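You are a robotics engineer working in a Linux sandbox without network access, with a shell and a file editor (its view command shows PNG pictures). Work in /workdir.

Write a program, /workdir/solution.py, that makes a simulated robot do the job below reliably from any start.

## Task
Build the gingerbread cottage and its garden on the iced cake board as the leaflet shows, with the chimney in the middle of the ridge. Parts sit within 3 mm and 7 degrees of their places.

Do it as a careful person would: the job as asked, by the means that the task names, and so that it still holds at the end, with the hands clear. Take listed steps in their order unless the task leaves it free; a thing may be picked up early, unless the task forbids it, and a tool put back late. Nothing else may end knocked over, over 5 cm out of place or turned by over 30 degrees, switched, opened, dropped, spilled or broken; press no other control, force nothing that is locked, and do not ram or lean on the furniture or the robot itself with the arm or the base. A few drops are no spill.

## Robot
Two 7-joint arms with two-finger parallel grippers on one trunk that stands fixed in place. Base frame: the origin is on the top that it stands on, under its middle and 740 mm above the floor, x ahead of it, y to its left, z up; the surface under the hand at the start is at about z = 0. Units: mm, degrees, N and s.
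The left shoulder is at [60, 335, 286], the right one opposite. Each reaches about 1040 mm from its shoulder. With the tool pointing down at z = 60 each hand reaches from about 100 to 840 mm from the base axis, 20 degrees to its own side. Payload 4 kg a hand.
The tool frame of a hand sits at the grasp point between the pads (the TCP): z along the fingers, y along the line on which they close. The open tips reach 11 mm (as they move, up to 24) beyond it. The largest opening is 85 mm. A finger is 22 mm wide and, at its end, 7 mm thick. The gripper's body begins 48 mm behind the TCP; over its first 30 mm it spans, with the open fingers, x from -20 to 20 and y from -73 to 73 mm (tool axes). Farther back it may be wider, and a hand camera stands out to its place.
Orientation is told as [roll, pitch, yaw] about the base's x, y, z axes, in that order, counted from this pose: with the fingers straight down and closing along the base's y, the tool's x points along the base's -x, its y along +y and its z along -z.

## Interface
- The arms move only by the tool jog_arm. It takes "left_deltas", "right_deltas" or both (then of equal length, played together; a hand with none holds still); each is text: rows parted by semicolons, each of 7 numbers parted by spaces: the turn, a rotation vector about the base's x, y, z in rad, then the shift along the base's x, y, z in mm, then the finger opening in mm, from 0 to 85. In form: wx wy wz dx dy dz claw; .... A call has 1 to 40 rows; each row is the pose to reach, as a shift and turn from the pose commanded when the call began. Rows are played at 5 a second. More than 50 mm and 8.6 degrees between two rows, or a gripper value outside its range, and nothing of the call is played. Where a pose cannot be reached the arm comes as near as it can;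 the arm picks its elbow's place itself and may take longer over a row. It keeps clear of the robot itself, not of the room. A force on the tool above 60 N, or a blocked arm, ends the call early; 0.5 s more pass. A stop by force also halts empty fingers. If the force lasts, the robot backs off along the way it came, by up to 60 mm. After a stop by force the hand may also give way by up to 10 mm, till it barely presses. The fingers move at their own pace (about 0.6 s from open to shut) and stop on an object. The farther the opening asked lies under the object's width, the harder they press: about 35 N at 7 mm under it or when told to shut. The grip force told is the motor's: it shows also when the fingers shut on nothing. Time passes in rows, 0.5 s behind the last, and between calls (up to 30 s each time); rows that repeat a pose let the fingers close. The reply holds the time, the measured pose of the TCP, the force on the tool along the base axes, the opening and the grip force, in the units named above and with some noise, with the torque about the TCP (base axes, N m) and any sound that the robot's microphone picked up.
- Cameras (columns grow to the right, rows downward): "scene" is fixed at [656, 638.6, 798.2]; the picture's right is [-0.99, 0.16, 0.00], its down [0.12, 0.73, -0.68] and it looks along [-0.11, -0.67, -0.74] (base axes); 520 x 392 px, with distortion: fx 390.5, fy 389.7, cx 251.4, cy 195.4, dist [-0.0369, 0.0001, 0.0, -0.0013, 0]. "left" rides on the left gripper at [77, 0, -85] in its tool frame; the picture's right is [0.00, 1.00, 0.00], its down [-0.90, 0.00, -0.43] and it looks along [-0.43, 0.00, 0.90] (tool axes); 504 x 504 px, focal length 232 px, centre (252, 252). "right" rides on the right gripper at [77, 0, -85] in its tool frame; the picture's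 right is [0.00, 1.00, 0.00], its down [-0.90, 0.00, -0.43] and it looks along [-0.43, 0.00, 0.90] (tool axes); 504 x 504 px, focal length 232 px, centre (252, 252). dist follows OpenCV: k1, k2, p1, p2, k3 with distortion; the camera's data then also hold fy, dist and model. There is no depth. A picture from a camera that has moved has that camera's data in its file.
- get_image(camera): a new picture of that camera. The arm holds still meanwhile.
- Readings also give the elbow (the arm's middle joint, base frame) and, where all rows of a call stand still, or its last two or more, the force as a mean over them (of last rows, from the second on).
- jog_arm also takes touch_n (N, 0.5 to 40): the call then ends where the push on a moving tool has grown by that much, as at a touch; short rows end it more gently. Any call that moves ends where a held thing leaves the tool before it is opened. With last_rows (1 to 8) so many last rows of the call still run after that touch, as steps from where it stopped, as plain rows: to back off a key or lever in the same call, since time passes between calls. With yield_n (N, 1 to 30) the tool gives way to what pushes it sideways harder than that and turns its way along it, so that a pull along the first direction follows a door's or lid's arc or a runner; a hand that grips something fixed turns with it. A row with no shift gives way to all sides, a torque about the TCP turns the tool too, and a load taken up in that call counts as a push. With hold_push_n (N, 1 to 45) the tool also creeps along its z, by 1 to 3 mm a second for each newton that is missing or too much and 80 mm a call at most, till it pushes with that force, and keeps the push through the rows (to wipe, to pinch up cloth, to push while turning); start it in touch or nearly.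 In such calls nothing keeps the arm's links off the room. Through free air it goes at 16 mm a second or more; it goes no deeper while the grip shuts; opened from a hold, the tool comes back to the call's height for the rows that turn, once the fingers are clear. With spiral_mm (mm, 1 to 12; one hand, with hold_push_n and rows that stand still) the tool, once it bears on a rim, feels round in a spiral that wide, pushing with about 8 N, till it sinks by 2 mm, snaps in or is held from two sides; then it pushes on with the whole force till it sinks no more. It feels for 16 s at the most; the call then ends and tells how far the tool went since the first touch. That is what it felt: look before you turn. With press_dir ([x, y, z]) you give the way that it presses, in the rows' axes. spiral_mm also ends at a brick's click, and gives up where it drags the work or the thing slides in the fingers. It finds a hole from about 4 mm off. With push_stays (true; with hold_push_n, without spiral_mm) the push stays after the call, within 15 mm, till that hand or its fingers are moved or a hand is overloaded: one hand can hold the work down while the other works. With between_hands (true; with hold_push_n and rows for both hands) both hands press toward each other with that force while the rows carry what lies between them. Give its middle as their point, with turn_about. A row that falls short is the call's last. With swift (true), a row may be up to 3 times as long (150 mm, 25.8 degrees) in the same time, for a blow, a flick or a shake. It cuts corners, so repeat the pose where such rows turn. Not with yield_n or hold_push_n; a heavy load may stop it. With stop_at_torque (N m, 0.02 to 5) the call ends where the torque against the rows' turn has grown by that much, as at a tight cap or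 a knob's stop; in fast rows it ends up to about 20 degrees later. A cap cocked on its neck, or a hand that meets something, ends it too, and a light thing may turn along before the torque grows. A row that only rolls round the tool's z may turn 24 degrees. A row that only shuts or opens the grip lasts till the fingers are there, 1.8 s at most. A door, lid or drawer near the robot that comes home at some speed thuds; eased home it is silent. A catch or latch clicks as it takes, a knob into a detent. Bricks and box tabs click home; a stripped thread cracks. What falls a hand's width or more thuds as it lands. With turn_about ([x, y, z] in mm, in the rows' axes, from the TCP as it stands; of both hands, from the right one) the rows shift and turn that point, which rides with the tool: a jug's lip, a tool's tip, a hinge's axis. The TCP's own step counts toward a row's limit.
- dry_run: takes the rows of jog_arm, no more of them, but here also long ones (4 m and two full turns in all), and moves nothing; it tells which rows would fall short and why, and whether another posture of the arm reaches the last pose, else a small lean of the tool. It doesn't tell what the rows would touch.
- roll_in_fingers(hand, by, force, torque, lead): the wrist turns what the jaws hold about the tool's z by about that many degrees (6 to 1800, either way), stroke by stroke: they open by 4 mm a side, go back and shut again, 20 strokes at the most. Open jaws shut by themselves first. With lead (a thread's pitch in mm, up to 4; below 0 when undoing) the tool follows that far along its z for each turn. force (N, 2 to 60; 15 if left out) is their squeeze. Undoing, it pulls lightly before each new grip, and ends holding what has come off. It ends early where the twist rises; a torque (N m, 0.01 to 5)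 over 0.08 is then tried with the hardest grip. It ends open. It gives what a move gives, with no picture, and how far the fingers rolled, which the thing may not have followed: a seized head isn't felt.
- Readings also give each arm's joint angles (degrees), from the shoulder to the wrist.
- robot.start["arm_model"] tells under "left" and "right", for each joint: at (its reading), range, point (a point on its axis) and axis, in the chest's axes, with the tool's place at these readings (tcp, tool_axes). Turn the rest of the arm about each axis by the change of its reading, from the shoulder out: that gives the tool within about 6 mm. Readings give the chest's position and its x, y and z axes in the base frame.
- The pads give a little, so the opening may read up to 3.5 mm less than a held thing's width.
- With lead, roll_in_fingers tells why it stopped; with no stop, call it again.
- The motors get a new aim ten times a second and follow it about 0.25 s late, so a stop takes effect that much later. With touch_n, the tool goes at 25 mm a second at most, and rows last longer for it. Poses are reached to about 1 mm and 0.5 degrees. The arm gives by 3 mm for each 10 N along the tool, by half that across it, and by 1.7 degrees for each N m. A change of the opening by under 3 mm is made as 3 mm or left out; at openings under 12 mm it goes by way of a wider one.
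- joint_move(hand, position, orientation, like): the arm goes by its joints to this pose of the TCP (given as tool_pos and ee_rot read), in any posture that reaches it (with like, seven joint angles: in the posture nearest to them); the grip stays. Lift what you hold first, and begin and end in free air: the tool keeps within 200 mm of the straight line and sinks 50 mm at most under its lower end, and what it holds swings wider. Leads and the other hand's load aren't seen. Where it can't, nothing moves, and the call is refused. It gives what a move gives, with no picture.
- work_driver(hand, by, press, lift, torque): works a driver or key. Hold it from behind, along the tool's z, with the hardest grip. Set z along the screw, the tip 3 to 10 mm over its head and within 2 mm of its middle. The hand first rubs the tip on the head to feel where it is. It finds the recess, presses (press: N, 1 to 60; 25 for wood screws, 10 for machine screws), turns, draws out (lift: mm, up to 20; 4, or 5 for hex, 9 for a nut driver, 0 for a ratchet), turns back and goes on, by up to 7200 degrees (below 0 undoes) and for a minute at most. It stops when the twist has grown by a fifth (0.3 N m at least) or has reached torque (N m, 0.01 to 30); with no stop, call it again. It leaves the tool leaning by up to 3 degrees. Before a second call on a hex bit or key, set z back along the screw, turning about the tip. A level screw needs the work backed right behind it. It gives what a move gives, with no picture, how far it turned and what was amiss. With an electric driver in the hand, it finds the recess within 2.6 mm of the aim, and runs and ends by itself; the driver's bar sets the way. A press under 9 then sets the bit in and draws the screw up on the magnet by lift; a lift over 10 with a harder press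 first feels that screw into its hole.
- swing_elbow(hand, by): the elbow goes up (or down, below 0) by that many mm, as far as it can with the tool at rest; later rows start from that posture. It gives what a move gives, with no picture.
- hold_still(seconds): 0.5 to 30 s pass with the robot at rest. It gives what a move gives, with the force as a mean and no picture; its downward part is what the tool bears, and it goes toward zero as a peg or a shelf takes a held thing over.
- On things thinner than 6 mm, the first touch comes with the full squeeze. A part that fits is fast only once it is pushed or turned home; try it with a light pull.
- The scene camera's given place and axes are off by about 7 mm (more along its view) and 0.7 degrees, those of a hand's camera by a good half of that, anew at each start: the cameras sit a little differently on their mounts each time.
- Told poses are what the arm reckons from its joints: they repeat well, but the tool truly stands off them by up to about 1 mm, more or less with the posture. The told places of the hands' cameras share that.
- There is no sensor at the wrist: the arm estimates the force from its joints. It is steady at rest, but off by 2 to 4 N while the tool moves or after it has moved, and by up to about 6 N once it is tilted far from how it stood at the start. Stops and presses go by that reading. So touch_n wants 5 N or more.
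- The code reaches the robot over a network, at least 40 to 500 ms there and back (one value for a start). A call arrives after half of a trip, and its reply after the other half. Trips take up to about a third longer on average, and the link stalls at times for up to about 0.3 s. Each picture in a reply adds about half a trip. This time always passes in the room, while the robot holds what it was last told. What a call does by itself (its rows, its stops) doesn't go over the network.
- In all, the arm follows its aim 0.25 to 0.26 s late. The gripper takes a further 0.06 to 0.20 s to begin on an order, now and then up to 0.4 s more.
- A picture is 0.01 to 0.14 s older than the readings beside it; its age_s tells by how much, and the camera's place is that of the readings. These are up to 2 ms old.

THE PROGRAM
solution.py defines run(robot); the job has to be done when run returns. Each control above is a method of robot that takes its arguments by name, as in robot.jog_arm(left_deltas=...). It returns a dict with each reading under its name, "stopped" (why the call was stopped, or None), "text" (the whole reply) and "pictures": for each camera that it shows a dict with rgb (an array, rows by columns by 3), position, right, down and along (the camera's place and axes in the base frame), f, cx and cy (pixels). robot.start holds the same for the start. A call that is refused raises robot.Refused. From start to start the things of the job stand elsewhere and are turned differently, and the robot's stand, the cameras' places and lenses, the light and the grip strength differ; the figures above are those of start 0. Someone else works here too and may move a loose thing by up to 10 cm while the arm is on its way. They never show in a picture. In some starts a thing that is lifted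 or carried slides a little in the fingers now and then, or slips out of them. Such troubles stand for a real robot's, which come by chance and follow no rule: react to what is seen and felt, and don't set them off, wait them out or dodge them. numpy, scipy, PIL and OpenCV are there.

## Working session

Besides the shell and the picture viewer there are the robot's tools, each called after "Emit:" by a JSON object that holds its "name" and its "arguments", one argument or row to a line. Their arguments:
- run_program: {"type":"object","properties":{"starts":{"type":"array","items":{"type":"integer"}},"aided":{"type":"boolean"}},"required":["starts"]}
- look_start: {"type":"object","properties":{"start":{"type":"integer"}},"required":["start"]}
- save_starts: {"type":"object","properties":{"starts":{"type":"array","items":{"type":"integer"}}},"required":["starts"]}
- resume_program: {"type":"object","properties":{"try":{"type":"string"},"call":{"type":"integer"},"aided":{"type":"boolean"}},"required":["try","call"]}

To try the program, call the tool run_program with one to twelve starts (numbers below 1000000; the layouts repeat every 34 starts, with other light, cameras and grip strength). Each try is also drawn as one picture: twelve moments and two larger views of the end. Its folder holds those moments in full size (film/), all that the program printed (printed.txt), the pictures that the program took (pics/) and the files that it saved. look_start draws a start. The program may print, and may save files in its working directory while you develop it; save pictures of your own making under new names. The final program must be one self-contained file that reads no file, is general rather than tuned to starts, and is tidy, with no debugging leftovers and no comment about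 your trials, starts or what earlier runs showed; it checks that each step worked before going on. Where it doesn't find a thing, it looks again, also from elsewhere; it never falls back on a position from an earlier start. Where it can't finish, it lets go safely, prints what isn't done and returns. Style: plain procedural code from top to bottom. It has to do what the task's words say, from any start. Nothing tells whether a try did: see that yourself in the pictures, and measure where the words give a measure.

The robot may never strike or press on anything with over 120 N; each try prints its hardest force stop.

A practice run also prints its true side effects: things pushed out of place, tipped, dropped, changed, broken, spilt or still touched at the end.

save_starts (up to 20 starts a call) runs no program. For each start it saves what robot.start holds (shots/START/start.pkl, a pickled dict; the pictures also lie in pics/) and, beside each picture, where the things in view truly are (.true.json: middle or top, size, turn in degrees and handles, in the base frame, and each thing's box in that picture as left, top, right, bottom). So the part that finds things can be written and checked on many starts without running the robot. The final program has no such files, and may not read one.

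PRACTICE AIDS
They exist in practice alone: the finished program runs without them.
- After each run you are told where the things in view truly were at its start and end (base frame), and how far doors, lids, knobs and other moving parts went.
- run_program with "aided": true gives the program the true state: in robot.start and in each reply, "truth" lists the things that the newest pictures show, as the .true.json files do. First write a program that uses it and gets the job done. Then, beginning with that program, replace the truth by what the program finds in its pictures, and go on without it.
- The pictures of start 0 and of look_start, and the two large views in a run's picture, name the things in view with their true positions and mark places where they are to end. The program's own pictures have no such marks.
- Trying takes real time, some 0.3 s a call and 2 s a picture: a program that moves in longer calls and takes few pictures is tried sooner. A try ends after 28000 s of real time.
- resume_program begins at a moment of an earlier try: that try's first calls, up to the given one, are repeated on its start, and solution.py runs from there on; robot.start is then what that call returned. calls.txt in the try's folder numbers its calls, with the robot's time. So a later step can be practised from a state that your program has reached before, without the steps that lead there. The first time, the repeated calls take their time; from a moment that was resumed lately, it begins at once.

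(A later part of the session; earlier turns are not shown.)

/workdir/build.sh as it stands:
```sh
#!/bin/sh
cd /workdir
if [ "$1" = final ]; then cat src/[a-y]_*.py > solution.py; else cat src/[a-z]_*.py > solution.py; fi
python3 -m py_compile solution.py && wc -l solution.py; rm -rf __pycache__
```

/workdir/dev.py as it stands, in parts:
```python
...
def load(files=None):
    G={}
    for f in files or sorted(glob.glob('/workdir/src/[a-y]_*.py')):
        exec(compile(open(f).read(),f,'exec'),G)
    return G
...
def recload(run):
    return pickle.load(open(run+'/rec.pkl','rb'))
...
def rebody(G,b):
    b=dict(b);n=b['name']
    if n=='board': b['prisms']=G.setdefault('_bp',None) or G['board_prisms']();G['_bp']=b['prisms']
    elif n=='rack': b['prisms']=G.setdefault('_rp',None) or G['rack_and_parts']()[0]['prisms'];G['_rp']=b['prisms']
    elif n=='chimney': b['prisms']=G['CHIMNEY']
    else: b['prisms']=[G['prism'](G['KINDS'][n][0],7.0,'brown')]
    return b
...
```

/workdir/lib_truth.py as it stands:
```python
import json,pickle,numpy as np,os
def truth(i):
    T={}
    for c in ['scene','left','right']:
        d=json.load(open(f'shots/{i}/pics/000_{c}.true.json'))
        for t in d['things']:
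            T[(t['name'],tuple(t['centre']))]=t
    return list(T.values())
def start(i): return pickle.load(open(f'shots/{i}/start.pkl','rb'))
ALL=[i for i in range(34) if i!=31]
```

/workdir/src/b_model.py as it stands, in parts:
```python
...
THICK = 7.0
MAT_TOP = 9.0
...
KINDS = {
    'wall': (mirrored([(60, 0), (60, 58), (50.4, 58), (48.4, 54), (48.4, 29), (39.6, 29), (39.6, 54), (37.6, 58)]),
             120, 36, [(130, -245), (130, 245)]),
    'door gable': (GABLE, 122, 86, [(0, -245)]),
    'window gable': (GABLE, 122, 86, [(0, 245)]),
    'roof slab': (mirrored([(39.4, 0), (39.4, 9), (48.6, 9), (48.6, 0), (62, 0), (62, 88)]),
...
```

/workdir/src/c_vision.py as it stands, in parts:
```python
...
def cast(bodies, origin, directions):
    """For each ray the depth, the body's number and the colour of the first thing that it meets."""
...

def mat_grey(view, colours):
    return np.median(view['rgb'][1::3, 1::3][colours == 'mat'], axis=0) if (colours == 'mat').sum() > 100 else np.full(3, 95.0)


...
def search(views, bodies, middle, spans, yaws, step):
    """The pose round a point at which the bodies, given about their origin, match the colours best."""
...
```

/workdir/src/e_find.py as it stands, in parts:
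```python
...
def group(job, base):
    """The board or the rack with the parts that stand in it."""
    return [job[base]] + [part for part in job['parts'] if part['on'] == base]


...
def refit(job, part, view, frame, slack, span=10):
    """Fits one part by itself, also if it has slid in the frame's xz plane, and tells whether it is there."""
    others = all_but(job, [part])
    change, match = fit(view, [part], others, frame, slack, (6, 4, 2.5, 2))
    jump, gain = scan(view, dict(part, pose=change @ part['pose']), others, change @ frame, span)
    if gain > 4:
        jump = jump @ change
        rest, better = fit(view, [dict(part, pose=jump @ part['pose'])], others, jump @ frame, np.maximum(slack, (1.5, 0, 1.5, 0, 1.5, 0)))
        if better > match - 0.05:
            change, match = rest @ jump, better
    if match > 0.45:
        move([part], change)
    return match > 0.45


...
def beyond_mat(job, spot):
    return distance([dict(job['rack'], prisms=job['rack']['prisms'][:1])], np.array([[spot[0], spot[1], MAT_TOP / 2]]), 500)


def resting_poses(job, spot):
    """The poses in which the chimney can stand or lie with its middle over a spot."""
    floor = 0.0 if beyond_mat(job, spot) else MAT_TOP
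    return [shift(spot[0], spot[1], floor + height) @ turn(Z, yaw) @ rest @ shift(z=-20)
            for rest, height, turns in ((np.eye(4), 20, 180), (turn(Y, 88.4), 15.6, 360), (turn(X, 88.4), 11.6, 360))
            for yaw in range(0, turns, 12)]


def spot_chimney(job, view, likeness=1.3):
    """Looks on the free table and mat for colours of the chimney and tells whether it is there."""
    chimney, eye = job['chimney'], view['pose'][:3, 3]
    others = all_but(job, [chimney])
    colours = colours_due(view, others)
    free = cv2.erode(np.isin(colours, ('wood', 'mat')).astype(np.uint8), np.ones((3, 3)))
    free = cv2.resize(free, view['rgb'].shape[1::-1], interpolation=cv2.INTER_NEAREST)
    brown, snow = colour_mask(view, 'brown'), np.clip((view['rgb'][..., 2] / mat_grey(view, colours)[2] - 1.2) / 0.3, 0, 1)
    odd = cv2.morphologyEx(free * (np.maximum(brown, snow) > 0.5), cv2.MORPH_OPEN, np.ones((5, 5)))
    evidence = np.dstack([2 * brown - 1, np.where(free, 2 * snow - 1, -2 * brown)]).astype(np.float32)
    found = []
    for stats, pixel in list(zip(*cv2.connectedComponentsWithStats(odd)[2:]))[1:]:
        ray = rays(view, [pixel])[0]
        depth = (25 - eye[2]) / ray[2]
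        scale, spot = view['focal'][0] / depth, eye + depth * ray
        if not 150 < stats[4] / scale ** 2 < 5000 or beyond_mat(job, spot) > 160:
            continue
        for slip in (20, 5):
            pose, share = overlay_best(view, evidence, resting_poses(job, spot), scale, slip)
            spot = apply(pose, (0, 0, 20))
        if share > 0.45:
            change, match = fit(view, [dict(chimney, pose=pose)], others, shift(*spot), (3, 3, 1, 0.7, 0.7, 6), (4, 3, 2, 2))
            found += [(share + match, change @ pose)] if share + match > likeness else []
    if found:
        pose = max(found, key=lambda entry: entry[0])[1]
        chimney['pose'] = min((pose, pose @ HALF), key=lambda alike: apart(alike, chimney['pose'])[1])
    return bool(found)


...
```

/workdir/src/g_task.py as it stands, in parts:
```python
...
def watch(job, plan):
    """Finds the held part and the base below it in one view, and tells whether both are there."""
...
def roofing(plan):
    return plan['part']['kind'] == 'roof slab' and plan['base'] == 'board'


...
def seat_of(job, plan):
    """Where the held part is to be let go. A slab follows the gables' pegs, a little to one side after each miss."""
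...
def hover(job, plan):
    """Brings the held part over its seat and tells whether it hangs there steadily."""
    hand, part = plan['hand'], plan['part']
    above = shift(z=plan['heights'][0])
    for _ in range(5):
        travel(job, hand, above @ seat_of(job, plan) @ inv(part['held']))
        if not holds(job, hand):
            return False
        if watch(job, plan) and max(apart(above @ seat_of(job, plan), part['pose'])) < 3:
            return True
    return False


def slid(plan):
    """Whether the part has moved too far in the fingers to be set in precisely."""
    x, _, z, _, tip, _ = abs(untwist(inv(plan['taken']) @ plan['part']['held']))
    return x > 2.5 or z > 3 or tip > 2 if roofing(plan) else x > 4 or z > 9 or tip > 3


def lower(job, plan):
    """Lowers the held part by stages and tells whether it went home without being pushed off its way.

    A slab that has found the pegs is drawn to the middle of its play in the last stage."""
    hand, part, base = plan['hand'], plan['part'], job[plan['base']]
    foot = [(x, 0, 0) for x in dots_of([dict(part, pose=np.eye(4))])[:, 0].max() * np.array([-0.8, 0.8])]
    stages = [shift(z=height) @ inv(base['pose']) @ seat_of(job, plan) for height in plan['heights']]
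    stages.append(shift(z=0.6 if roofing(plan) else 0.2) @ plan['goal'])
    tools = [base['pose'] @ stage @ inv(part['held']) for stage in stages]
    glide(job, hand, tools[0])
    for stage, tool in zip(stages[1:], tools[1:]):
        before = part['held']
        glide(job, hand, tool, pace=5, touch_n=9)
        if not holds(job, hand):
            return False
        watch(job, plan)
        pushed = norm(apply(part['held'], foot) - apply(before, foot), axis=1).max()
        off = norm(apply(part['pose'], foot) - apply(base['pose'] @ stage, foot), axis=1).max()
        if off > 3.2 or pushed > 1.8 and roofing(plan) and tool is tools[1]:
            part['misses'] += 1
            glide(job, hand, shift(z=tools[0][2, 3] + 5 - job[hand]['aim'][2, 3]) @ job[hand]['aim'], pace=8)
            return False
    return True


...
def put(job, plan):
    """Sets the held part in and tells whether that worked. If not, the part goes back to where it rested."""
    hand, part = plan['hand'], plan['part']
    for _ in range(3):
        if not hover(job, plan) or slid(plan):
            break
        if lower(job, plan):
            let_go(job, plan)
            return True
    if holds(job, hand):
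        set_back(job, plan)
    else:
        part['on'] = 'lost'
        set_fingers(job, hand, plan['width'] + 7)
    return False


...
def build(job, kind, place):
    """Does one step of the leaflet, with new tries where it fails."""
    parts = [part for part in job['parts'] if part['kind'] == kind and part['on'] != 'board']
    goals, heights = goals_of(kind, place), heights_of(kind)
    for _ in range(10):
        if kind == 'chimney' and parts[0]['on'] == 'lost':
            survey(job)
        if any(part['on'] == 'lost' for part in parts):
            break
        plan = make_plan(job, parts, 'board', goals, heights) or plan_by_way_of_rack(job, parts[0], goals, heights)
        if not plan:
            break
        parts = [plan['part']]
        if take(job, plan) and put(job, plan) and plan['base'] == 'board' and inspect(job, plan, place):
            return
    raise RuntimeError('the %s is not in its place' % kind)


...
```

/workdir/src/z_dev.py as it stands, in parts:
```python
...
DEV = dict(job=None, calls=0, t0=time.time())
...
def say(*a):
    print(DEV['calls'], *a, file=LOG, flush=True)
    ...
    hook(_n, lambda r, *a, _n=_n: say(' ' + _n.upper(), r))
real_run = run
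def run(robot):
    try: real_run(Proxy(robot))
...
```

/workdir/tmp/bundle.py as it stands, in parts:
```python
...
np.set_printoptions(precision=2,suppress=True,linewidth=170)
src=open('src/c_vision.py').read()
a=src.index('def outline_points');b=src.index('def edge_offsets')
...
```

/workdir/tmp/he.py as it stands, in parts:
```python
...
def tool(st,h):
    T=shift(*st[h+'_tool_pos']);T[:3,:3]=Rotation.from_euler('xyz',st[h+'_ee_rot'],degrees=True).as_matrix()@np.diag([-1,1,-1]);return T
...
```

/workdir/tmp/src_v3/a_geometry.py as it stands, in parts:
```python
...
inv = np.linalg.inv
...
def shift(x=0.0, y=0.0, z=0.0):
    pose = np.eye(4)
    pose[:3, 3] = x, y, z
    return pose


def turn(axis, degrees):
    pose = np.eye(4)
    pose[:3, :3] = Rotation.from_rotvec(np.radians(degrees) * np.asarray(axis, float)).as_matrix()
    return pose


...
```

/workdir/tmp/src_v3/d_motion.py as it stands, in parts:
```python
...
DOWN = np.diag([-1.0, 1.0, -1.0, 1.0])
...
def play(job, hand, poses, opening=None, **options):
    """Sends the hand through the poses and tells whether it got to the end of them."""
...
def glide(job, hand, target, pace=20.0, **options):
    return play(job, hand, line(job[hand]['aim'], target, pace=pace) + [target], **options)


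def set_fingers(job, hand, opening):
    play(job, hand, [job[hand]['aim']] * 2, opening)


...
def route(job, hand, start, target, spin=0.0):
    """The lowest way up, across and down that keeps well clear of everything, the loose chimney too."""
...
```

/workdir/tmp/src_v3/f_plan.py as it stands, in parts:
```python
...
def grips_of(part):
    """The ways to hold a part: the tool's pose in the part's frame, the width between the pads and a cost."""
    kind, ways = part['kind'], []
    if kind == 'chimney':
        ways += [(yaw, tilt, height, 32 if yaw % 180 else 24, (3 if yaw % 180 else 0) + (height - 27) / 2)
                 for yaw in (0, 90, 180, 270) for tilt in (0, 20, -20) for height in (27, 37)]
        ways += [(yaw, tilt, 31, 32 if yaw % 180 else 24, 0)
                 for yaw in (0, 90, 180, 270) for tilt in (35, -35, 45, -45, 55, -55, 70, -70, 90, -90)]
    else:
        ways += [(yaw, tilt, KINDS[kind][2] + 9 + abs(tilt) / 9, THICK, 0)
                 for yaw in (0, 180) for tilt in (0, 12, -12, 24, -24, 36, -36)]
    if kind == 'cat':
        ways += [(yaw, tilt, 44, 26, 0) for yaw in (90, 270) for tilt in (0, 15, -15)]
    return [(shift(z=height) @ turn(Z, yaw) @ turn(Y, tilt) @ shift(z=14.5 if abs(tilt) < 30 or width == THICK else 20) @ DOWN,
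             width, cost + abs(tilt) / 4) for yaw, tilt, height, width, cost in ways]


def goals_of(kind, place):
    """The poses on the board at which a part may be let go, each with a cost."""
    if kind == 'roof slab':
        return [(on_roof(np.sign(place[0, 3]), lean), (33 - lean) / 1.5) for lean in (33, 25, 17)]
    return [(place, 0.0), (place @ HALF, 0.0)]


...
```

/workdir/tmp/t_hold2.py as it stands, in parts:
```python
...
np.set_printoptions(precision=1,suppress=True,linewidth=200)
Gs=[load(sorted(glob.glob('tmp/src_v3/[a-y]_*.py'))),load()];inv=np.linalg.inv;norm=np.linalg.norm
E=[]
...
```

```bash
cd /workdir && cat > tmp/t_force.py <<'E'
import sys,re,glob,pickle,numpy as np
np.set_printoptions(precision=1,suppress=True,linewidth=200)
rows=[]
for run in sorted(glob.glob('runs/01[5-9]_start*')):
    R=pickle.load(open(run+'/rec.pkl','rb'));C={c:r for c,n,r in R['calls'] if 't' in r}
    L=open(run+'/log.txt').read().split('\n');kind=hand=None;W=[];h0=None
    for l in L:
        m=re.search(r"PLAN (.*) \('(\w+)'",l)
        if m: kind,hand=m.groups()
        if 'HOVER True' in l: h0=int(l.split()[0]);W=[]
        elif 'watch' in l: W.append(int(l.split()[0]))
        elif 'LOWER' in l and h0:
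            ids=[h0+1]+[w-1 for w in W]
            if all(i in C for i in ids):
                F=np.array([C[i][hand+'_force'] for i in ids]);g=[C[i][hand+'_grasp_force'] for i in ids]
                rows.append((kind,'True' in l,run[5:],h0,F[1:]-F[0],g))
            h0=None
pickle.dump(rows,open('tmp/force.pkl','wb'))
for kind in sorted({r[0] for r in rows}):
    ok=np.array([r[4][-1] for r in rows if r[0]==kind and r[1]])
    print(kind,len(ok),'dFz pct',np.percentile(ok[:,2],[0,5,50,95,100]))
S=[r for r in rows if r[0]=='roof slab']
ok=np.array([r[4][:,2] for r in S if r[1] and len(r[4])==2])
print('slab ok stage1',np.percentile(ok[:,0],[0,5,50,95,100]),'stage2-1',np.percentile(ok[:,1]-ok[:,0],[0,5,50,95,100]))
for r in rows:
    if not r[1]: print(r[0],r[2],r[3],r[4].tolist().__repr__()[:0],*r[4],r[5])
E
python3 tmp/t_force.py | cut -c1-140
```

```text
cat 40 dFz pct [-0.8 -0.4  0.7  2.5  5. ]
chimney 65 dFz pct [-2.  -0.8  1.   3.   3.8]
door gable 47 dFz pct [-1.7 -1.1  0.7  2.3  3.4]
fence 74 dFz pct [-1.6 -1.   0.8  2.6  5.3]
lower tree half 47 dFz pct [-2.8 -1.   0.5  2.6  3.4]
roof slab 99 dFz pct [-2.1 -0.7  0.7  2.2  8.1]
short sunflower 77 dFz pct [-1.8 -0.9  0.4  1.9  3.7]
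tall sunflower 41 dFz pct [-1.2 -0.7  0.3  2.8  3.3]
upper tree half 39 dFz pct [-1.2 -0.5  0.5  2.1  5.6]
wall 100 dFz pct [-2.5 -1.4  0.7  2.5  4.2]
window gable 47 dFz pct [-3.9 -1.1  0.4  2.   2.2]
slab ok stage1 [-2.8 -0.8  0.4  2.4  3.1] stage2-1 [-2.9 -1.6  0.   1.7  3.2]
wall 015_start11 54  [-1.4 -2.4  5.3] [2.2, 2.6]
roof slab 015_start12 116  [ 0.6 -0.4  1.6] [0.1 0.4 3.9] [4.7, 4.4, 5.9]
roof slab 015_start12 126  [0.1 1.4 2.1] [4.8, 4.5]
roof slab 015_start12 132  [-0.5  0.9  5.2] [4.6, 4.9]
roof slab 015_start15 118  [-2.2 -0.8  5.6] [2.4, 3.0]
roof slab 015_start15 126  [-0.7  0.3  2.2] [2.8, 3.5]
roof slab 015_start15 155  [ 0.7 -1.6  4.7] [2.6, 3.0]
roof slab 015_start16 138  [-2.1 -0.8  4.2] [3.7, 4.5]
roof slab 015_start16 144  [-0.5  1.4  5.1] [3.9, 5.5]
roof slab 015_start16 152  [-0.2  2.4  3.3] [3.8, 4.6]
chimney 015_start16 213  [ 0.2 -0.7  4.4] [2.8, 3.1]
chimney 015_start16 267  [ 0.  -0.3  4.8] [2.9, 2.7]
chimney 015_start16 275  [-0.1 -0.4  3.6] [2.7, 3.3]
chimney 015_start16 281  [1.8 0.1 3.3] [2.4, 2.4]
chimney 015_start16 305  [-0.8  0.2 -0.2] [2.6, 2.3]
wall 015_start17 40  [-0.9 -1.8  3.1] [2.7, 2.7]
wall 015_start6 32  [-1.   0.8 -0.2] [1.6, 2.1]
wall 015_start6 56  [-3.5 -1.5  5.3] [4.4, 4.7]
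tall sunflower 015_start8 299  [-1.1  0.3 -2.9] [4.4, 4.7]
tall sunflower 015_start8 357  [ 1.2  0.6 -2.4] [4.2, 3.7]
roof slab 016_start16 123  [1.  0.2 0.7] [3.2, 4.8]
roof slab 016_start16 129  [-0.4 -1.1  0.5] [3.7, 4.2]
roof slab 017_start1 123  [0.9 0.1 2.3] [2.  1.5 4.9] [3.4, 3.3, 4.9]
roof slab 017_start1 152  [0.6 0.6 3.7] [3.1, 4.0]
wall 017_start17 42  [-2.7 -0.5  2.7] [2.7, 1.8]
wall 017_start20 42  [1.  1.1 5.5] [3.3, 3.2]
fence 017_start22 351  [ 1.  -0.8  2.1] [2.9, 3.7]
wall 017_start24 60  [-0.1 -2.3  4.5] [3.9, 3.8]
roof slab 017_start24 146  [-1.8 -2.8  5.7] [3.8, 4.0]
roof slab 017_start24 152  [ 1.9  0.2 -1.7] [ 2.5 -1.   3.5] [4.1, 3.4, 3.7]
wall 017_start9 66  [-1.7 -1.8  4.9] [2.3, 2.6]
chimney 017_start9 220  [-1.2  0.3  1.5] [2.2, 1.9]
wall 018_start21 40  [-2.8  1.7  4.8] [2.3, 3.1]
wall 018_start25 60  [-3.7 -0.1  3.9] [4.2, 4.0]
roof slab 018_start33 125  [-1.5  1.6  3.5] [-1.4  2.2  4.8] [3.6, 4.0, 5.6]
roof slab 018_start33 139  [-0.6 -1.   1.7] [3.6, 4.3]
roof slab 019_start34 142  [ 0.8  1.5 -0.1] [3.3, 3.4]
roof slab 019_start34 148  [-0.1  0.2  6.1] [3.0, 3.0]
roof slab 019_start34 156  [0.2 1.  1.6] [3.2, 2.8]
fence 019_start34 352  [ 0.  -2.4  4.3] [1.9, 2.1]
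short sunflower 019_start39 253  [-1.2  2.1  0.8] [3.8, 3.7]
roof slab 019_start41 144  [ 0.7 -0.6  4.6] [ 2.7 -1.6  8.1] [3.9, 4.2, 6.3]
lower tree half 019_start42 203  [-2.3 -1.3  4.9] [5.7, 5.3]
roof slab 019_start49 124  [-0.9  0.1  5.4] [3.2, 3.5]
roof slab 019_start49 130  [ 1.  -0.3  1. ] [-0.9  0.4  2.8] [3.0, 2.9, 4.9]
lower tree half 019_start49 230  [-2.4  2.5  1.4] [2.9, 3.2]
cat 019_start49 334  [-0.2  0.5  2.7] [2.8, 2.6]
roof slab 019_start63 163  [-0.9  0.8  3.8] [2.0, 2.3]
roof slab 019_start63 169  [ 0.3 -0.1  3. ] [0.3 1.  5. ] [2.8, 2.7, 3.1]
wall 019_start64 44  [-1.   0.   3.9] [2.1, 2.8]
wall 019_start64 50  [-1.9  0.1  3.2] [2.3, 2.6]
```

```bash
cd /workdir && cat > tmp/t_bias.py <<'E'
import sys,re,glob,pickle,numpy as np
sys.path.insert(0,'/workdir')
from dev import *
G=load();inv=np.linalg.inv;norm=np.linalg.norm
np.set_printoptions(precision=2,suppress=True,linewidth=200)
rows=[]
for run in sorted(glob.glob('runs/01[6-9]_start*')+glob.glob('runs/02*_start*')):
    R=recload(run);L=open(run+'/log.txt').read().split('\n');byc={V['call']:i for i,V in enumerate(R['views'])}
    kind=None;first=False
    for l in L:
        m=re.search(r"PLAN (.*) \('(\w+)'",l)
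        if m: kind,hand=m.groups();first=kind=='roof slab';h0=None
        if first and 'watch' in l and h0 is None: aside=float(re.search(r'aside (\S+)',l).group(1))
        if first and 'HOVER True' in l: h0=int(l.split()[0])
        if first and 'LOWER' in l:
            first=False
            V=R['views'][byc[h0]];N=R['views'][byc[h0]+1];tool=V['tools'][hand]
            B={}
            e=[]
            for b in N['bodies']:
                if b.get('on')==hand: p=rebody(G,dict(b,pose=tool@b['held']));ax=p['pose'][:3,0];name='slab'
                elif 'gable' in b['name']: p=rebody(G,b);name=b['name']
                elif b['name']=='board': B['board']=np.array([t for t in V['truth'] if 'board' in t['name']][0]['centre'])-b['pose'][:3,3];continue
                else: continue
                c=G['middle_of'](p)[:3,3];T=[t for t in V['truth'] if name in t['name']]
                if T: B[name]=min((np.array(t['centre'])-c for t in T),key=norm)
            if len(B)==4:
                s=np.sign(ax@tool[:3,0]);u=ax*s
                rows.append([B['slab']@u,B['door gable']@u,B['window gable']@u,B['board']@u,aside*s,'True' in l,hand=='left'])
A=np.array(rows,float);err=A[:,0]-A[:,1:3].mean(1)
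print(len(A),'mean',A.mean(0),'sd',A.std(0));print('err',err.mean(),err.std(),'left',err[A[:,6]>0].mean(),'right',err[A[:,6]==0].mean())
print('miss',np.c_[A,err][A[:,5]==0]);print('ok err',np.sort(err[A[:,5]>0]))
print('corr aside,err',np.corrcoef(A[:,4],err)[0,1],'slope',np.polyfit(A[:,4],err,1))
E
python3 tmp/t_bias.py
```

```text
74 mean [ 0.18  0.13  0.11 -0.16 -0.18  0.88  0.58] sd [0.73 0.72 0.7  0.79 0.61 0.33 0.49]
err 0.05611251458702413 0.45909822261781313 left -0.014091827045701813 right 0.15349273040016015
miss [[-1.21 -0.35 -0.89 -1.14 -0.    0.    1.   -0.59]
 [-0.57  0.15 -0.82 -0.63 -0.9   0.    1.   -0.24]
 [-0.17 -0.01 -0.01 -0.76 -3.2   0.    1.   -0.16]
 [-0.39 -0.81 -1.13 -1.37 -1.2   0.    0.    0.58]
 [-0.79 -0.47 -0.91 -0.75 -0.2   0.    1.   -0.1 ]
 [ 0.62  0.4   0.82  0.05  1.    0.    1.    0.  ]
 [ 0.35 -0.42  0.27 -0.35 -0.    0.    0.    0.42]
 [-0.13 -0.03 -0.51 -1.14  0.2   0.    1.    0.14]
 [-0.53 -0.31 -0.3  -0.4   0.1   0.    1.   -0.22]]
ok err [-1.05 -1.01 -0.88 -0.74 -0.59 -0.54 -0.53 -0.49 -0.48 -0.48 -0.43 -0.41 -0.34 -0.33 -0.27 -0.18 -0.16 -0.15 -0.12 -0.12 -0.1  -0.08 -0.07 -0.06 -0.06 -0.05 -0.05 -0.03 -0.02 -0.01 -0.01  0.    0.03
  0.03  0.05  0.06  0.13  0.14  0.15  0.2   0.21  0.23  0.24  0.24  0.26  0.28  0.3   0.37  0.39  0.41  0.41  0.47  0.5   0.52  0.55  0.56  0.6   0.67  0.68  0.72  0.76  0.9   0.98  1.05  1.09]
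corr aside,err -0.14611626015608786 slope [-0.11  0.04]
```

```bash
cd /workdir && rm -rf tmp/src_v4 && cp -r src tmp/src_v4 && python3 - <<'E'
import re
def sub(f,a,b):
    s=open(f).read();assert s.count(a)==1,(f,a,s.count(a));open(f,'w').write(s.replace(a,b))
e='src/e_find.py'
sub(e,"    if gain > 4:\n","    if gain * (1 - match) > 2.6:\n")
sub(e,"if better > match - 0.05:","if better > match + 0.05:")
sub(e,'''    floor = 0.0 if beyond_mat(job, spot) else MAT_TOP
''','''    plumb = np.array([(0, 0, -1), (0.005, 0, -1), (-0.005, 0, -1), (0, 0.005, -1), (0, -0.005, -1)])
    floor = max(1000 - cast([job['rack'], job['board']], np.r_[spot[:2], 1000], plumb)[0].min(), 0)
''')
sub(e,'''"""Looks on the free table and mat for colours''','''"""Looks on the free table, mat and board for colours''')
sub(e,'''    free = cv2.erode(np.isin(colours, ('wood', 'mat')).astype(np.uint8), np.ones((3, 3)))
    free = cv2.resize(free, view['rgb'].shape[1::-1], interpolation=cv2.INTER_NEAREST)
''','''    dull, iced = (area_of(view, np.isin(colours, names)) for names in (('wood', 'mat'), ('icing',)))
''')
sub(e,'''    odd = cv2.morphologyEx(free * (np.maximum(brown, snow) > 0.5), cv2.MORPH_OPEN, np.ones((5, 5)))
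    evidence = np.dstack([2 * brown - 1, np.where(free, 2 * snow - 1, -2 * brown)]).astype(np.float32)
''','''    odd = cv2.morphologyEx((dull | iced) * (np.maximum(brown, dull * snow) > 0.5), cv2.MORPH_OPEN, np.ones((5, 5)))
    evidence = np.dstack([2 * brown - 1, np.where(dull, 2 * snow - 1, -2 * brown)]).astype(np.float32)
''')
sub('src/c_vision.py','''def mat_grey(view, colours):''','''def area_of(view, thirds):
    """The inner part of an area that is given at every third pixel."""
    inner = cv2.erode(thirds.astype(np.uint8), np.ones((3, 3)))
    return cv2.resize(inner, view['rgb'].shape[1::-1], interpolation=cv2.INTER_NEAREST)


def mat_grey(view, colours):''')
f='src/f_plan.py'
s=open(f).read()
a=s.index("    kind, ways = part['kind'], []");b=s.index("def goals_of")
s=s[:a]+'''    kind = part['kind']
    if kind == 'chimney':
        holds = [(tilt, height, 14.5, (height - 27) / 2) for tilt in (0, 20, -20) for height in (27, 37)]
        holds += [(side * tilt, 31, 20, 0) for side in (1, -1) for tilt in (35, 45, 55, 70, 90)]
        holds += [(side * tilt, height, 26, 12) for side in (1, -1) for tilt in (70, 90) for height in (31, 39)]
        ways = [(yaw, 32 if yaw % 180 else 24, *hold) for yaw in (0, 90, 180, 270) for hold in holds]
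    else:
        ways = [(yaw, THICK, tilt, KINDS[kind][2] + 9 + abs(tilt) / 9, 14.5, 0)
                for yaw in (0, 180) for tilt in (0, 12, -12, 24, -24, 36, -36)]
    if kind == 'cat':
        ways += [(yaw, 26, tilt, 44, 14.5, 0) for yaw in (90, 270) for tilt in (0, 15, -15)]
    return [(shift(z=height) @ turn(Z, yaw) @ turn(Y, tilt) @ shift(z=back) @ DOWN, width, cost + abs(tilt) / 4 + (3 if width > 30 else 0))
            for yaw, width, tilt, height, back, cost in ways]


'''+s[b:]
s=s.replace("holds = [","stances = [").replace("holds += [","stances += [").replace("*hold) for yaw in (0, 90, 180, 270) for hold in holds]","*stance) for yaw in (0, 90, 180, 270) for stance in stances]")
open(f,'w').write(s)
g='src/g_task.py'
sub(g,'''    A slab that has found the pegs is drawn to the middle of its play in the last stage."""''',
'''    A slab that has found the pegs is drawn to the middle of its play in the last stage.
    A part that slips out this near its seat is left to the inspection."""''')
sub(g,'''    glide(job, hand, tools[0])
    for stage''','''    glide(job, hand, tools[0])
    free = job['reply'][hand + '_force'][2]
    for stage''')
sub(g,'''        if not holds(job, hand):
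            return False
        watch(job, plan)
''','''        if not holds(job, hand):
            break
        watch(job, plan)
''')
sub(g,'''        if off > 3.2 or pushed > 1.8 and roofing(plan) and tool is tools[1]:
''','''        borne = job['reply'][hand + '_force'][2] - free
        if off > 3.2 or roofing(plan) and (borne > 3.2 or pushed > 1.8 and tool is tools[1]):
''')
sub(g,'''    for _ in range(3):
        if not hover''','''    for _ in range(1 if roofing(plan) else 3):
        if not hover''')
sub(g,'''    return x > 2.5 or z > 3 or tip > 2 if roofing(plan) else''','''    return x > 2.5 or z > 3 or tip > 2 if roofing(plan) else''')
sub(g,"    for _ in range(10):\n","    for _ in range(12):\n")
E
(python3 tmp/t_drop.py 1 "[16,2,8]" 20 > tmp/o1.txt &  python3 tmp/t_drop.py 2 "[15,0,24]" 20 > tmp/o2.txt; wait); cat tmp/o1.txt tmp/o2.txt | sed 's/np.int64//g'
```

```text
2 type 2 at [272.  73.] floor 9 t 12
2 type 1 at [ 30. 101.] floor 23 t 10
8 type 2 at [111. -78.] floor 23 t 12
8 type 2 at [303. 369.] floor 9 t 8
8 type 2 at [304. 473.] floor 0 t 8
[(((0), 'direct'), 21), (((1), 'NONE'), 1), (((1), 'direct'), 15), (((1), 'via'), 4), (((2), 'NONE'), 4), (((2), 'direct'), 6), (((2), 'via'), 9)]
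15 type 2 at [124. 158.] floor 9 t 14
15 type 1 at [184. 355.] floor 9 t 8
0 type 2 at [257. 309.] floor 9 t 9
0 type 0 at [146. -13.] floor 23 t 44
[(((0), 'NONE'), 1), (((0), 'direct'), 22), (((1), 'NONE'), 1), (((1), 'direct'), 10), (((1), 'via'), 9), (((2), 'NONE'), 2), (((2), 'direct'), 7), (((2), 'via'), 8)]
```

```bash
cd /workdir && diff -r tmp/src_v4 src | head -120; (python3 tmp/t_plan.py "range(0,17)" > tmp/o1.txt & python3 tmp/t_plan.py "[i for i in range(17,34) if i!=31]" > tmp/o2.txt; wait); cat tmp/o1.txt tmp/o2.txt | grep -c NONE; cat tmp/o1.txt tmp/o2.txt | awk '{print $1,$2,$9,$10,$11,$12,$13,$NF}' | head -40
```

```text
diff -r tmp/src_v4/c_vision.py src/c_vision.py
86a87,92
> def area_of(view, thirds):
>     """The inner part of an area that is given at every third pixel."""
>     inner = cv2.erode(thirds.astype(np.uint8), np.ones((3, 3)))
>     return cv2.resize(inner, view['rgb'].shape[1::-1], interpolation=cv2.INTER_NEAREST)
> 
> 
diff -r tmp/src_v4/e_find.py src/e_find.py
100c100
<     if gain > 4:
---
>     if gain * (1 - match) > 2.6:
103c103
<         if better > match - 0.05:
---
>         if better > match + 0.05:
139c139,140
<     floor = 0.0 if beyond_mat(job, spot) else MAT_TOP
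---
>     plumb = np.array([(0, 0, -1), (0.005, 0, -1), (-0.005, 0, -1), (0, 0.005, -1), (0, -0.005, -1)])
>     floor = max(1000 - cast([job['rack'], job['board']], np.r_[spot[:2], 1000], plumb)[0].min(), 0)
146c147
<     """Looks on the free table and mat for colours of the chimney and tells whether it is there."""
---
>     """Looks on the free table, mat and board for colours of the chimney and tells whether it is there."""
150,151c151
<     free = cv2.erode(np.isin(colours, ('wood', 'mat')).astype(np.uint8), np.ones((3, 3)))
<     free = cv2.resize(free, view['rgb'].shape[1::-1], interpolation=cv2.INTER_NEAREST)
---
>     dull, iced = (area_of(view, np.isin(colours, names)) for names in (('wood', 'mat'), ('icing',)))
153,154c153,154
<     odd = cv2.morphologyEx(free * (np.maximum(brown, snow) > 0.5), cv2.MORPH_OPEN, np.ones((5, 5)))
<     evidence = np.dstack([2 * brown - 1, np.where(free, 2 * snow - 1, -2 * brown)]).astype(np.float32)
---
>     odd = cv2.morphologyEx((dull | iced) * (np.maximum(brown, dull * snow) > 0.5), cv2.MORPH_OPEN, np.ones((5, 5)))
>     evidence = np.dstack([2 * brown - 1, np.where(dull, 2 * snow - 1, -2 * brown)]).astype(np.float32)
diff -r tmp/src_v4/f_plan.py src/f_plan.py
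7c7
<     kind, ways = part['kind'], []
---
>     kind = part['kind']
9,12c9,12
<         ways += [(yaw, tilt, height, 32 if yaw % 180 else 24, (3 if yaw % 180 else 0) + (height - 27) / 2)
<                  for yaw in (0, 90, 180, 270) for tilt in (0, 20, -20) for height in (27, 37)]
<         ways += [(yaw, tilt, 31, 32 if yaw % 180 else 24, 0)
<                  for yaw in (0, 90, 180, 270) for tilt in (35, -35, 45, -45, 55, -55, 70, -70, 90, -90)]
---
>         stances = [(tilt, height, 14.5, (height - 27) / 2) for tilt in (0, 20, -20) for height in (27, 37)]
>         stances += [(side * tilt, 31, 20, 0) for side in (1, -1) for tilt in (35, 45, 55, 70, 90)]
>         stances += [(side * tilt, height, 26, 12) for side in (1, -1) for tilt in (70, 90) for height in (31, 39)]
>         ways = [(yaw, 32 if yaw % 180 else 24, *stance) for yaw in (0, 90, 180, 270) for stance in stances]
14,15c14,15
<         ways += [(yaw, tilt, KINDS[kind][2] + 9 + abs(tilt) / 9, THICK, 0)
<                  for yaw in (0, 180) for tilt in (0, 12, -12, 24, -24, 36, -36)]
---
>         ways = [(yaw, THICK, tilt, KINDS[kind][2] + 9 + abs(tilt) / 9, 14.5, 0)
>                 for yaw in (0, 180) for tilt in (0, 12, -12, 24, -24, 36, -36)]
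17,19c17,19
<         ways += [(yaw, tilt, 44, 26, 0) for yaw in (90, 270) for tilt in (0, 15, -15)]
<     return [(shift(z=height) @ turn(Z, yaw) @ turn(Y, tilt) @ shift(z=14.5 if abs(tilt) < 30 or width == THICK else 20) @ DOWN,
<              width, cost + abs(tilt) / 4) for yaw, tilt, height, width, cost in ways]
---
>         ways += [(yaw, 26, tilt, 44, 14.5, 0) for yaw in (90, 270) for tilt in (0, 15, -15)]
>     return [(shift(z=height) @ turn(Z, yaw) @ turn(Y, tilt) @ shift(z=back) @ DOWN, width, cost + abs(tilt) / 4 + (3 if width > 30 else 0))
>             for yaw, width, tilt, height, back, cost in ways]
diff -r tmp/src_v4/g_task.py src/g_task.py
105c105,106
<     A slab that has found the pegs is drawn to the middle of its play in the last stage."""
---
>     A slab that has found the pegs is drawn to the middle of its play in the last stage.
>     A part that slips out this near its seat is left to the inspection."""
111a113
>     free = job['reply'][hand + '_force'][2]
116c118
<             return False
---
>             break
120c122,123
<         if off > 3.2 or pushed > 1.8 and roofing(plan) and tool is tools[1]:
---
>         borne = job['reply'][hand + '_force'][2] - free
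>         if off > 3.2 or roofing(plan) and (borne > 3.2 or pushed > 1.8 and tool is tools[1]):
151c154
<     for _ in range(3):
---
>     for _ in range(1 if roofing(plan) else 3):
236c239
<     for _ in range(10):
---
>     for _ in range(12):
0
0 0 l0w24:2 l0:4 l12:18 r24:12 r12:5 4
1 0 r0w32:9 l0:5 l12:18 r0:5 r0:2 4
2 0 l0w24:5 l0:2 l0:16 r0:5 r0:2 4
3 0 l0w24:5 l0:2 l0:17 r0:5 r0:2 5
4 0 l0w24:5 l0:2 l0:17 r0:5 r0:2 4
5 0 l0w24:6 l0:2 l0:16 r0:7 r12:5 4
6 0 l0w24:5 l0:2 l0:17 r0:5 r0:2 4
7 88 [l90 [ 40. 370.] 55] 9
8 88 [l90 [ 40. 370.] 56] 13
9 88 l55w24:24 l0:2 l0:17 r0:5 r0:2 4
10 0 l0w24:6 l0:2 l0:17 r0:5 r0:2 4
11 0 l0w32:13 l0:2 l0:17 r0:5 r0:2 5
12 0 l0w24:6 l0:2 l0:17 r0:5 r0:2 4
13 88 [l90 [ 40. 370.] 62] 11
14 0 l0w24:5 l0:2 l0:17 r0:5 r0:2 4
15 88 [l90 [120. 370.] 56] l55w24:22 17
16 88 l55w24:25 l0:2 l0:16 r0:5 r0:2 4
17 88 [l90 [ 40. -370.] 57] 13
18 0 l0w24:5 l0:3 l12:19 r0:5 r0:2 4
19 0 l0w24:5 l0:2 l0:17 r0:5 r0:2 4
20 88 [l70 [ 40. -370.] 61] 12
21 0 l0w24:5 l0:2 l0:16 r0:5 r0:2 4
22 0 l0w24:5 l0:2 l0:16 r0:5 r0:3 4
23 0 l0w24:5 l0:2 l0:17 r0:5 r0:2 4
24 88 [l90 [ 40. 370.] 53] 9
25 0 r0w24:3 l0:5 l0:17 r0:5 r0:2 4
26 0 l0w24:5 l0:2 l0:17 r0:5 r0:2 4
27 0 l0w24:6 l0:2 l0:17 r0:5 r0:2 4
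28 88 [l90 [120. 370.] 51] l55w24:23 8
29 0 l0w24:19 l0:3 l12:21 r24:12 r0:3 3
30 90 [l90 [ 40. 370.] 52] 9
32 0 l0w24:5 l0:2 l0:16 r0:5 r0:2 4
33 0 l0w24:5 l0:2 l0:17 r0:5 r0:2 4
```

```bash
cd /workdir && sed -i 's#tmp/src_v3#tmp/src_v4#' tmp/t_hold2.py && sed -i 's/^        V=R\[.views.\]\[i\];V\[.view.\]\[.rgb.\]=.*/        V=R["views"][i]/' tmp/t_chim3.py && (timeout 560 python3 tmp/t_chim3.py runs/019_start* runs/018_start* > tmp/o1.txt 2>&1 & timeout 560 python3 tmp/t_hold2.py runs/019_start{34,39,41,49,63,64} runs/018_start{15,21,25,33} > tmp/o2.txt 2>&1; wait); cat tmp/o1.txt; cut -c1-130 tmp/o2.txt
```

```text
019_start34 57v:~2 58v:2 59v:2 60v:-
019_start35 47:- 48v:1 49v:2 50v:2 51v:2
019_start39 48v:2 49v:1 50v:1 51v:1
019_start41 55:- 56v:1 57v:1 58v:1 59v:2 63v:2 64v:-
019_start42 46v:1 47v:1 48v:1 49v:1 52v:1 53v:~131
019_start47 46v:1 47v:1 48v:1 49v:2 52v:1 53v:-
019_start49 52v:1 53v:1 54v:1 55v:1 58v:1 59v:-
019_start50 46v:1 47v:1 48v:1 49v:1 50v:1 51v:1
019_start52 46v:1 47v:1 48v:0 49v:-
019_start56 46v:2 47v:1 48v:1 49v:1
019_start63 52v:2 53v:2 54v:2 55v:2
019_start64 55v:1 56v:1 57v:1 58v:1 61v:2 62v:-
018_start15 47v:1 48v:1 49v:1 50v:1 53v:1 54v:-
018_start21 53v:1 54v:1 55v:1 56v:1
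018_start23 47v:1 48v:1 49v:1 50v:-
018_start24 46v:1 47v:2 48v:2 49v:- 52v:1 53v:-
018_start25 53:- 54v:2 55v:2 56v:2 57v:1
018_start26 46:- 47v:~1 48v:1 49v:1 50v:1
018_start27 47:- 48v:1 49v:2 50v:2 51v:-
018_start28 46v:1 47v:1 48v:1 49v:0 52v:1 53v:-
018_start32 47v:1 48v:1 49v:1 50v:1
018_start33 56v:2 57v:1 58v:2 59v:-
019_start34 | 196 | cat | False [ 0.6 -0.4  0.3] | False [ 0.6 -0.4  0.3]
019_start34 | 205 | fence | True [-2.   0.5 -4. ] | True [-1.   0.6  0.3]
019_start34 | 208 | fence | True [-2.1  0.7 -3.2] | True [-0.6  0.6  0.8]
019_start34 | 210 | fence | True [-2.7 -0.2 -2.4] | True [-0.6 -0.3  1. ]
019_start39 | 61 | roof slab | True [-1.   0.6  2.5] | True [-0.5  0.8  1. ]
019_start39 | 68 | roof slab | True [-1.1  0.4  2.7] | True [-1.   0.6  2.4]
019_start39 | 158 | short sunflower | True [-0.1  0.4  6.1] | True [-0.7  0.4  0.4]
019_start39 | 161 | short sunflower | True [ 0.9 -0.3  9.4] | True [-1.3 -0.2 -0.4]
019_start39 | 164 | short sunflower | True [1.2 0.5 9.8] | True [-1.   0.5 -0. ]
019_start39 | 166 | short sunflower | True [ 2.6 -0.3 10.4] | True [ 0.1 -0.3  0.7]
019_start39 | 168 | short sunflower | True [ 2.4 -0.5 10.2] | True [ 0.2 -0.9  0.5]
019_start41 | 87 | roof slab | True [ 2.6 -1.6 -0.2] | True [ 2.6 -1.6 -0.2]
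019_start49 | 78 | roof slab | True [-0.5  0.5  2.4] | True [-0.5  0.5  2.4]
019_start49 | 141 | lower tree half | True [-0.3  0.4 -3.8] | True [-0.6  0.4  0.3]
019_start49 | 144 | lower tree half | True [ 0.3  0.6 -3.4] | True [-0.6  0.7  0.5]
019_start49 | 195 | cat | True [-0.2 -7.6  8.8] | True [ 0.3 -0.7  0.5]
019_start49 | 198 | cat | True [-0.8 -7.1  8.6] | True [ 0.1 -0.2  0.3]
019_start49 | 200 | cat | True [ 0.2 -7.7  9. ] | True [ 0.9 -0.9  0.8]
019_start63 | 92 | roof slab | True [-0.5 -1.4  6.2] | True [-0.5 -1.4  6.2]
019_start63 | 96 | roof slab | True [-0.6 -1.5  7.1] | True [-0.6 -1.5  7.1]
019_start63 | 100 | roof slab | True [-1.2 -1.5  6.5] | True [-1.2 -1.5  6.5]
019_start63 | 104 | roof slab | True [-0.1 -1.8  6.3] | True [-0.1 -1.8  6.3]
019_start63 | 108 | roof slab | True [-1.  -1.5  6.4] | True [-1.  -1.5  6.4]
019_start64 | 19 | wall | True [-0.2 -0.7  1.4] | True [-1.2 -0.6  2.4]
019_start64 | 115 | chimney | True [-2.7 -0.3  0.4] | True [-2.7 -0.3  0.4]
019_start64 | 118 | chimney | True [-2.3 -0.3  1.5] | True [-2.3 -0.3  1.5]
019_start64 | 183 | cat | False [0.8 1.3 0.3] | False [0.8 1.3 0.3]
018_start15 | 111 | chimney | True [-3.1  0.1  1.7] | True [-1.  -0.  -0.2]
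018_start15 | 116 | chimney | True [ 1.3 -0.6 -3.6] | True [-0.1 -0.6  0.3]
018_start15 | 119 | chimney | True [ 1.1 -0.9 -3.9] | True [-0.  -0.8 -0.5]
018_start25 | 174 | cat | False [0.3 0.6 0.1] | False [0.3 0.6 0.1]
018_start25 | 192 | fence | False [-1.   1.1 -0.1] | False [-1.   1.1 -0.1]
456 [[0.89, 0.96, 1.69], [0.86, 0.75, 1.1]]
```

```bash
cd /workdir && python3 - <<'E'
f='src/z_dev.py';s=open(f).read()
s=s.replace("real_run = run\n",'''REHEARSE_DROP = True
real_hover = hover
def hover(job, plan):
    hand, part = plan['hand'], plan['part']
    if REHEARSE_DROP and part['kind'] == 'chimney' and not DEV.get('dropped'):
        DEV['dropped'] = True
        a = job[hand]['aim']; b = seat_of(job, plan) @ inv(part['held'])
        share = np.random.default_rng(int(abs(a[0, 3]) * 1000)).uniform(0.1, 0.75)
        b = shift(*((b[:3, 3] - a[:3, 3]) * (share, share, 0) + (0, 0, 45))) @ a
        way = route(job, hand, a, b)
        play(job, hand, [p for p in way if p[2, 3] >= b[2, 3]])
        set_fingers(job, hand, plan['width'] + 7)
        say('NOTE rehearsed drop at', job[hand]['aim'][:3, 3], 'share %.2f' % share)
        return False
    return real_hover(job, plan)
real_run = run
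''')
open(f,'w').write(s)
E
./build.sh
```

```text
1306 solution.py
```

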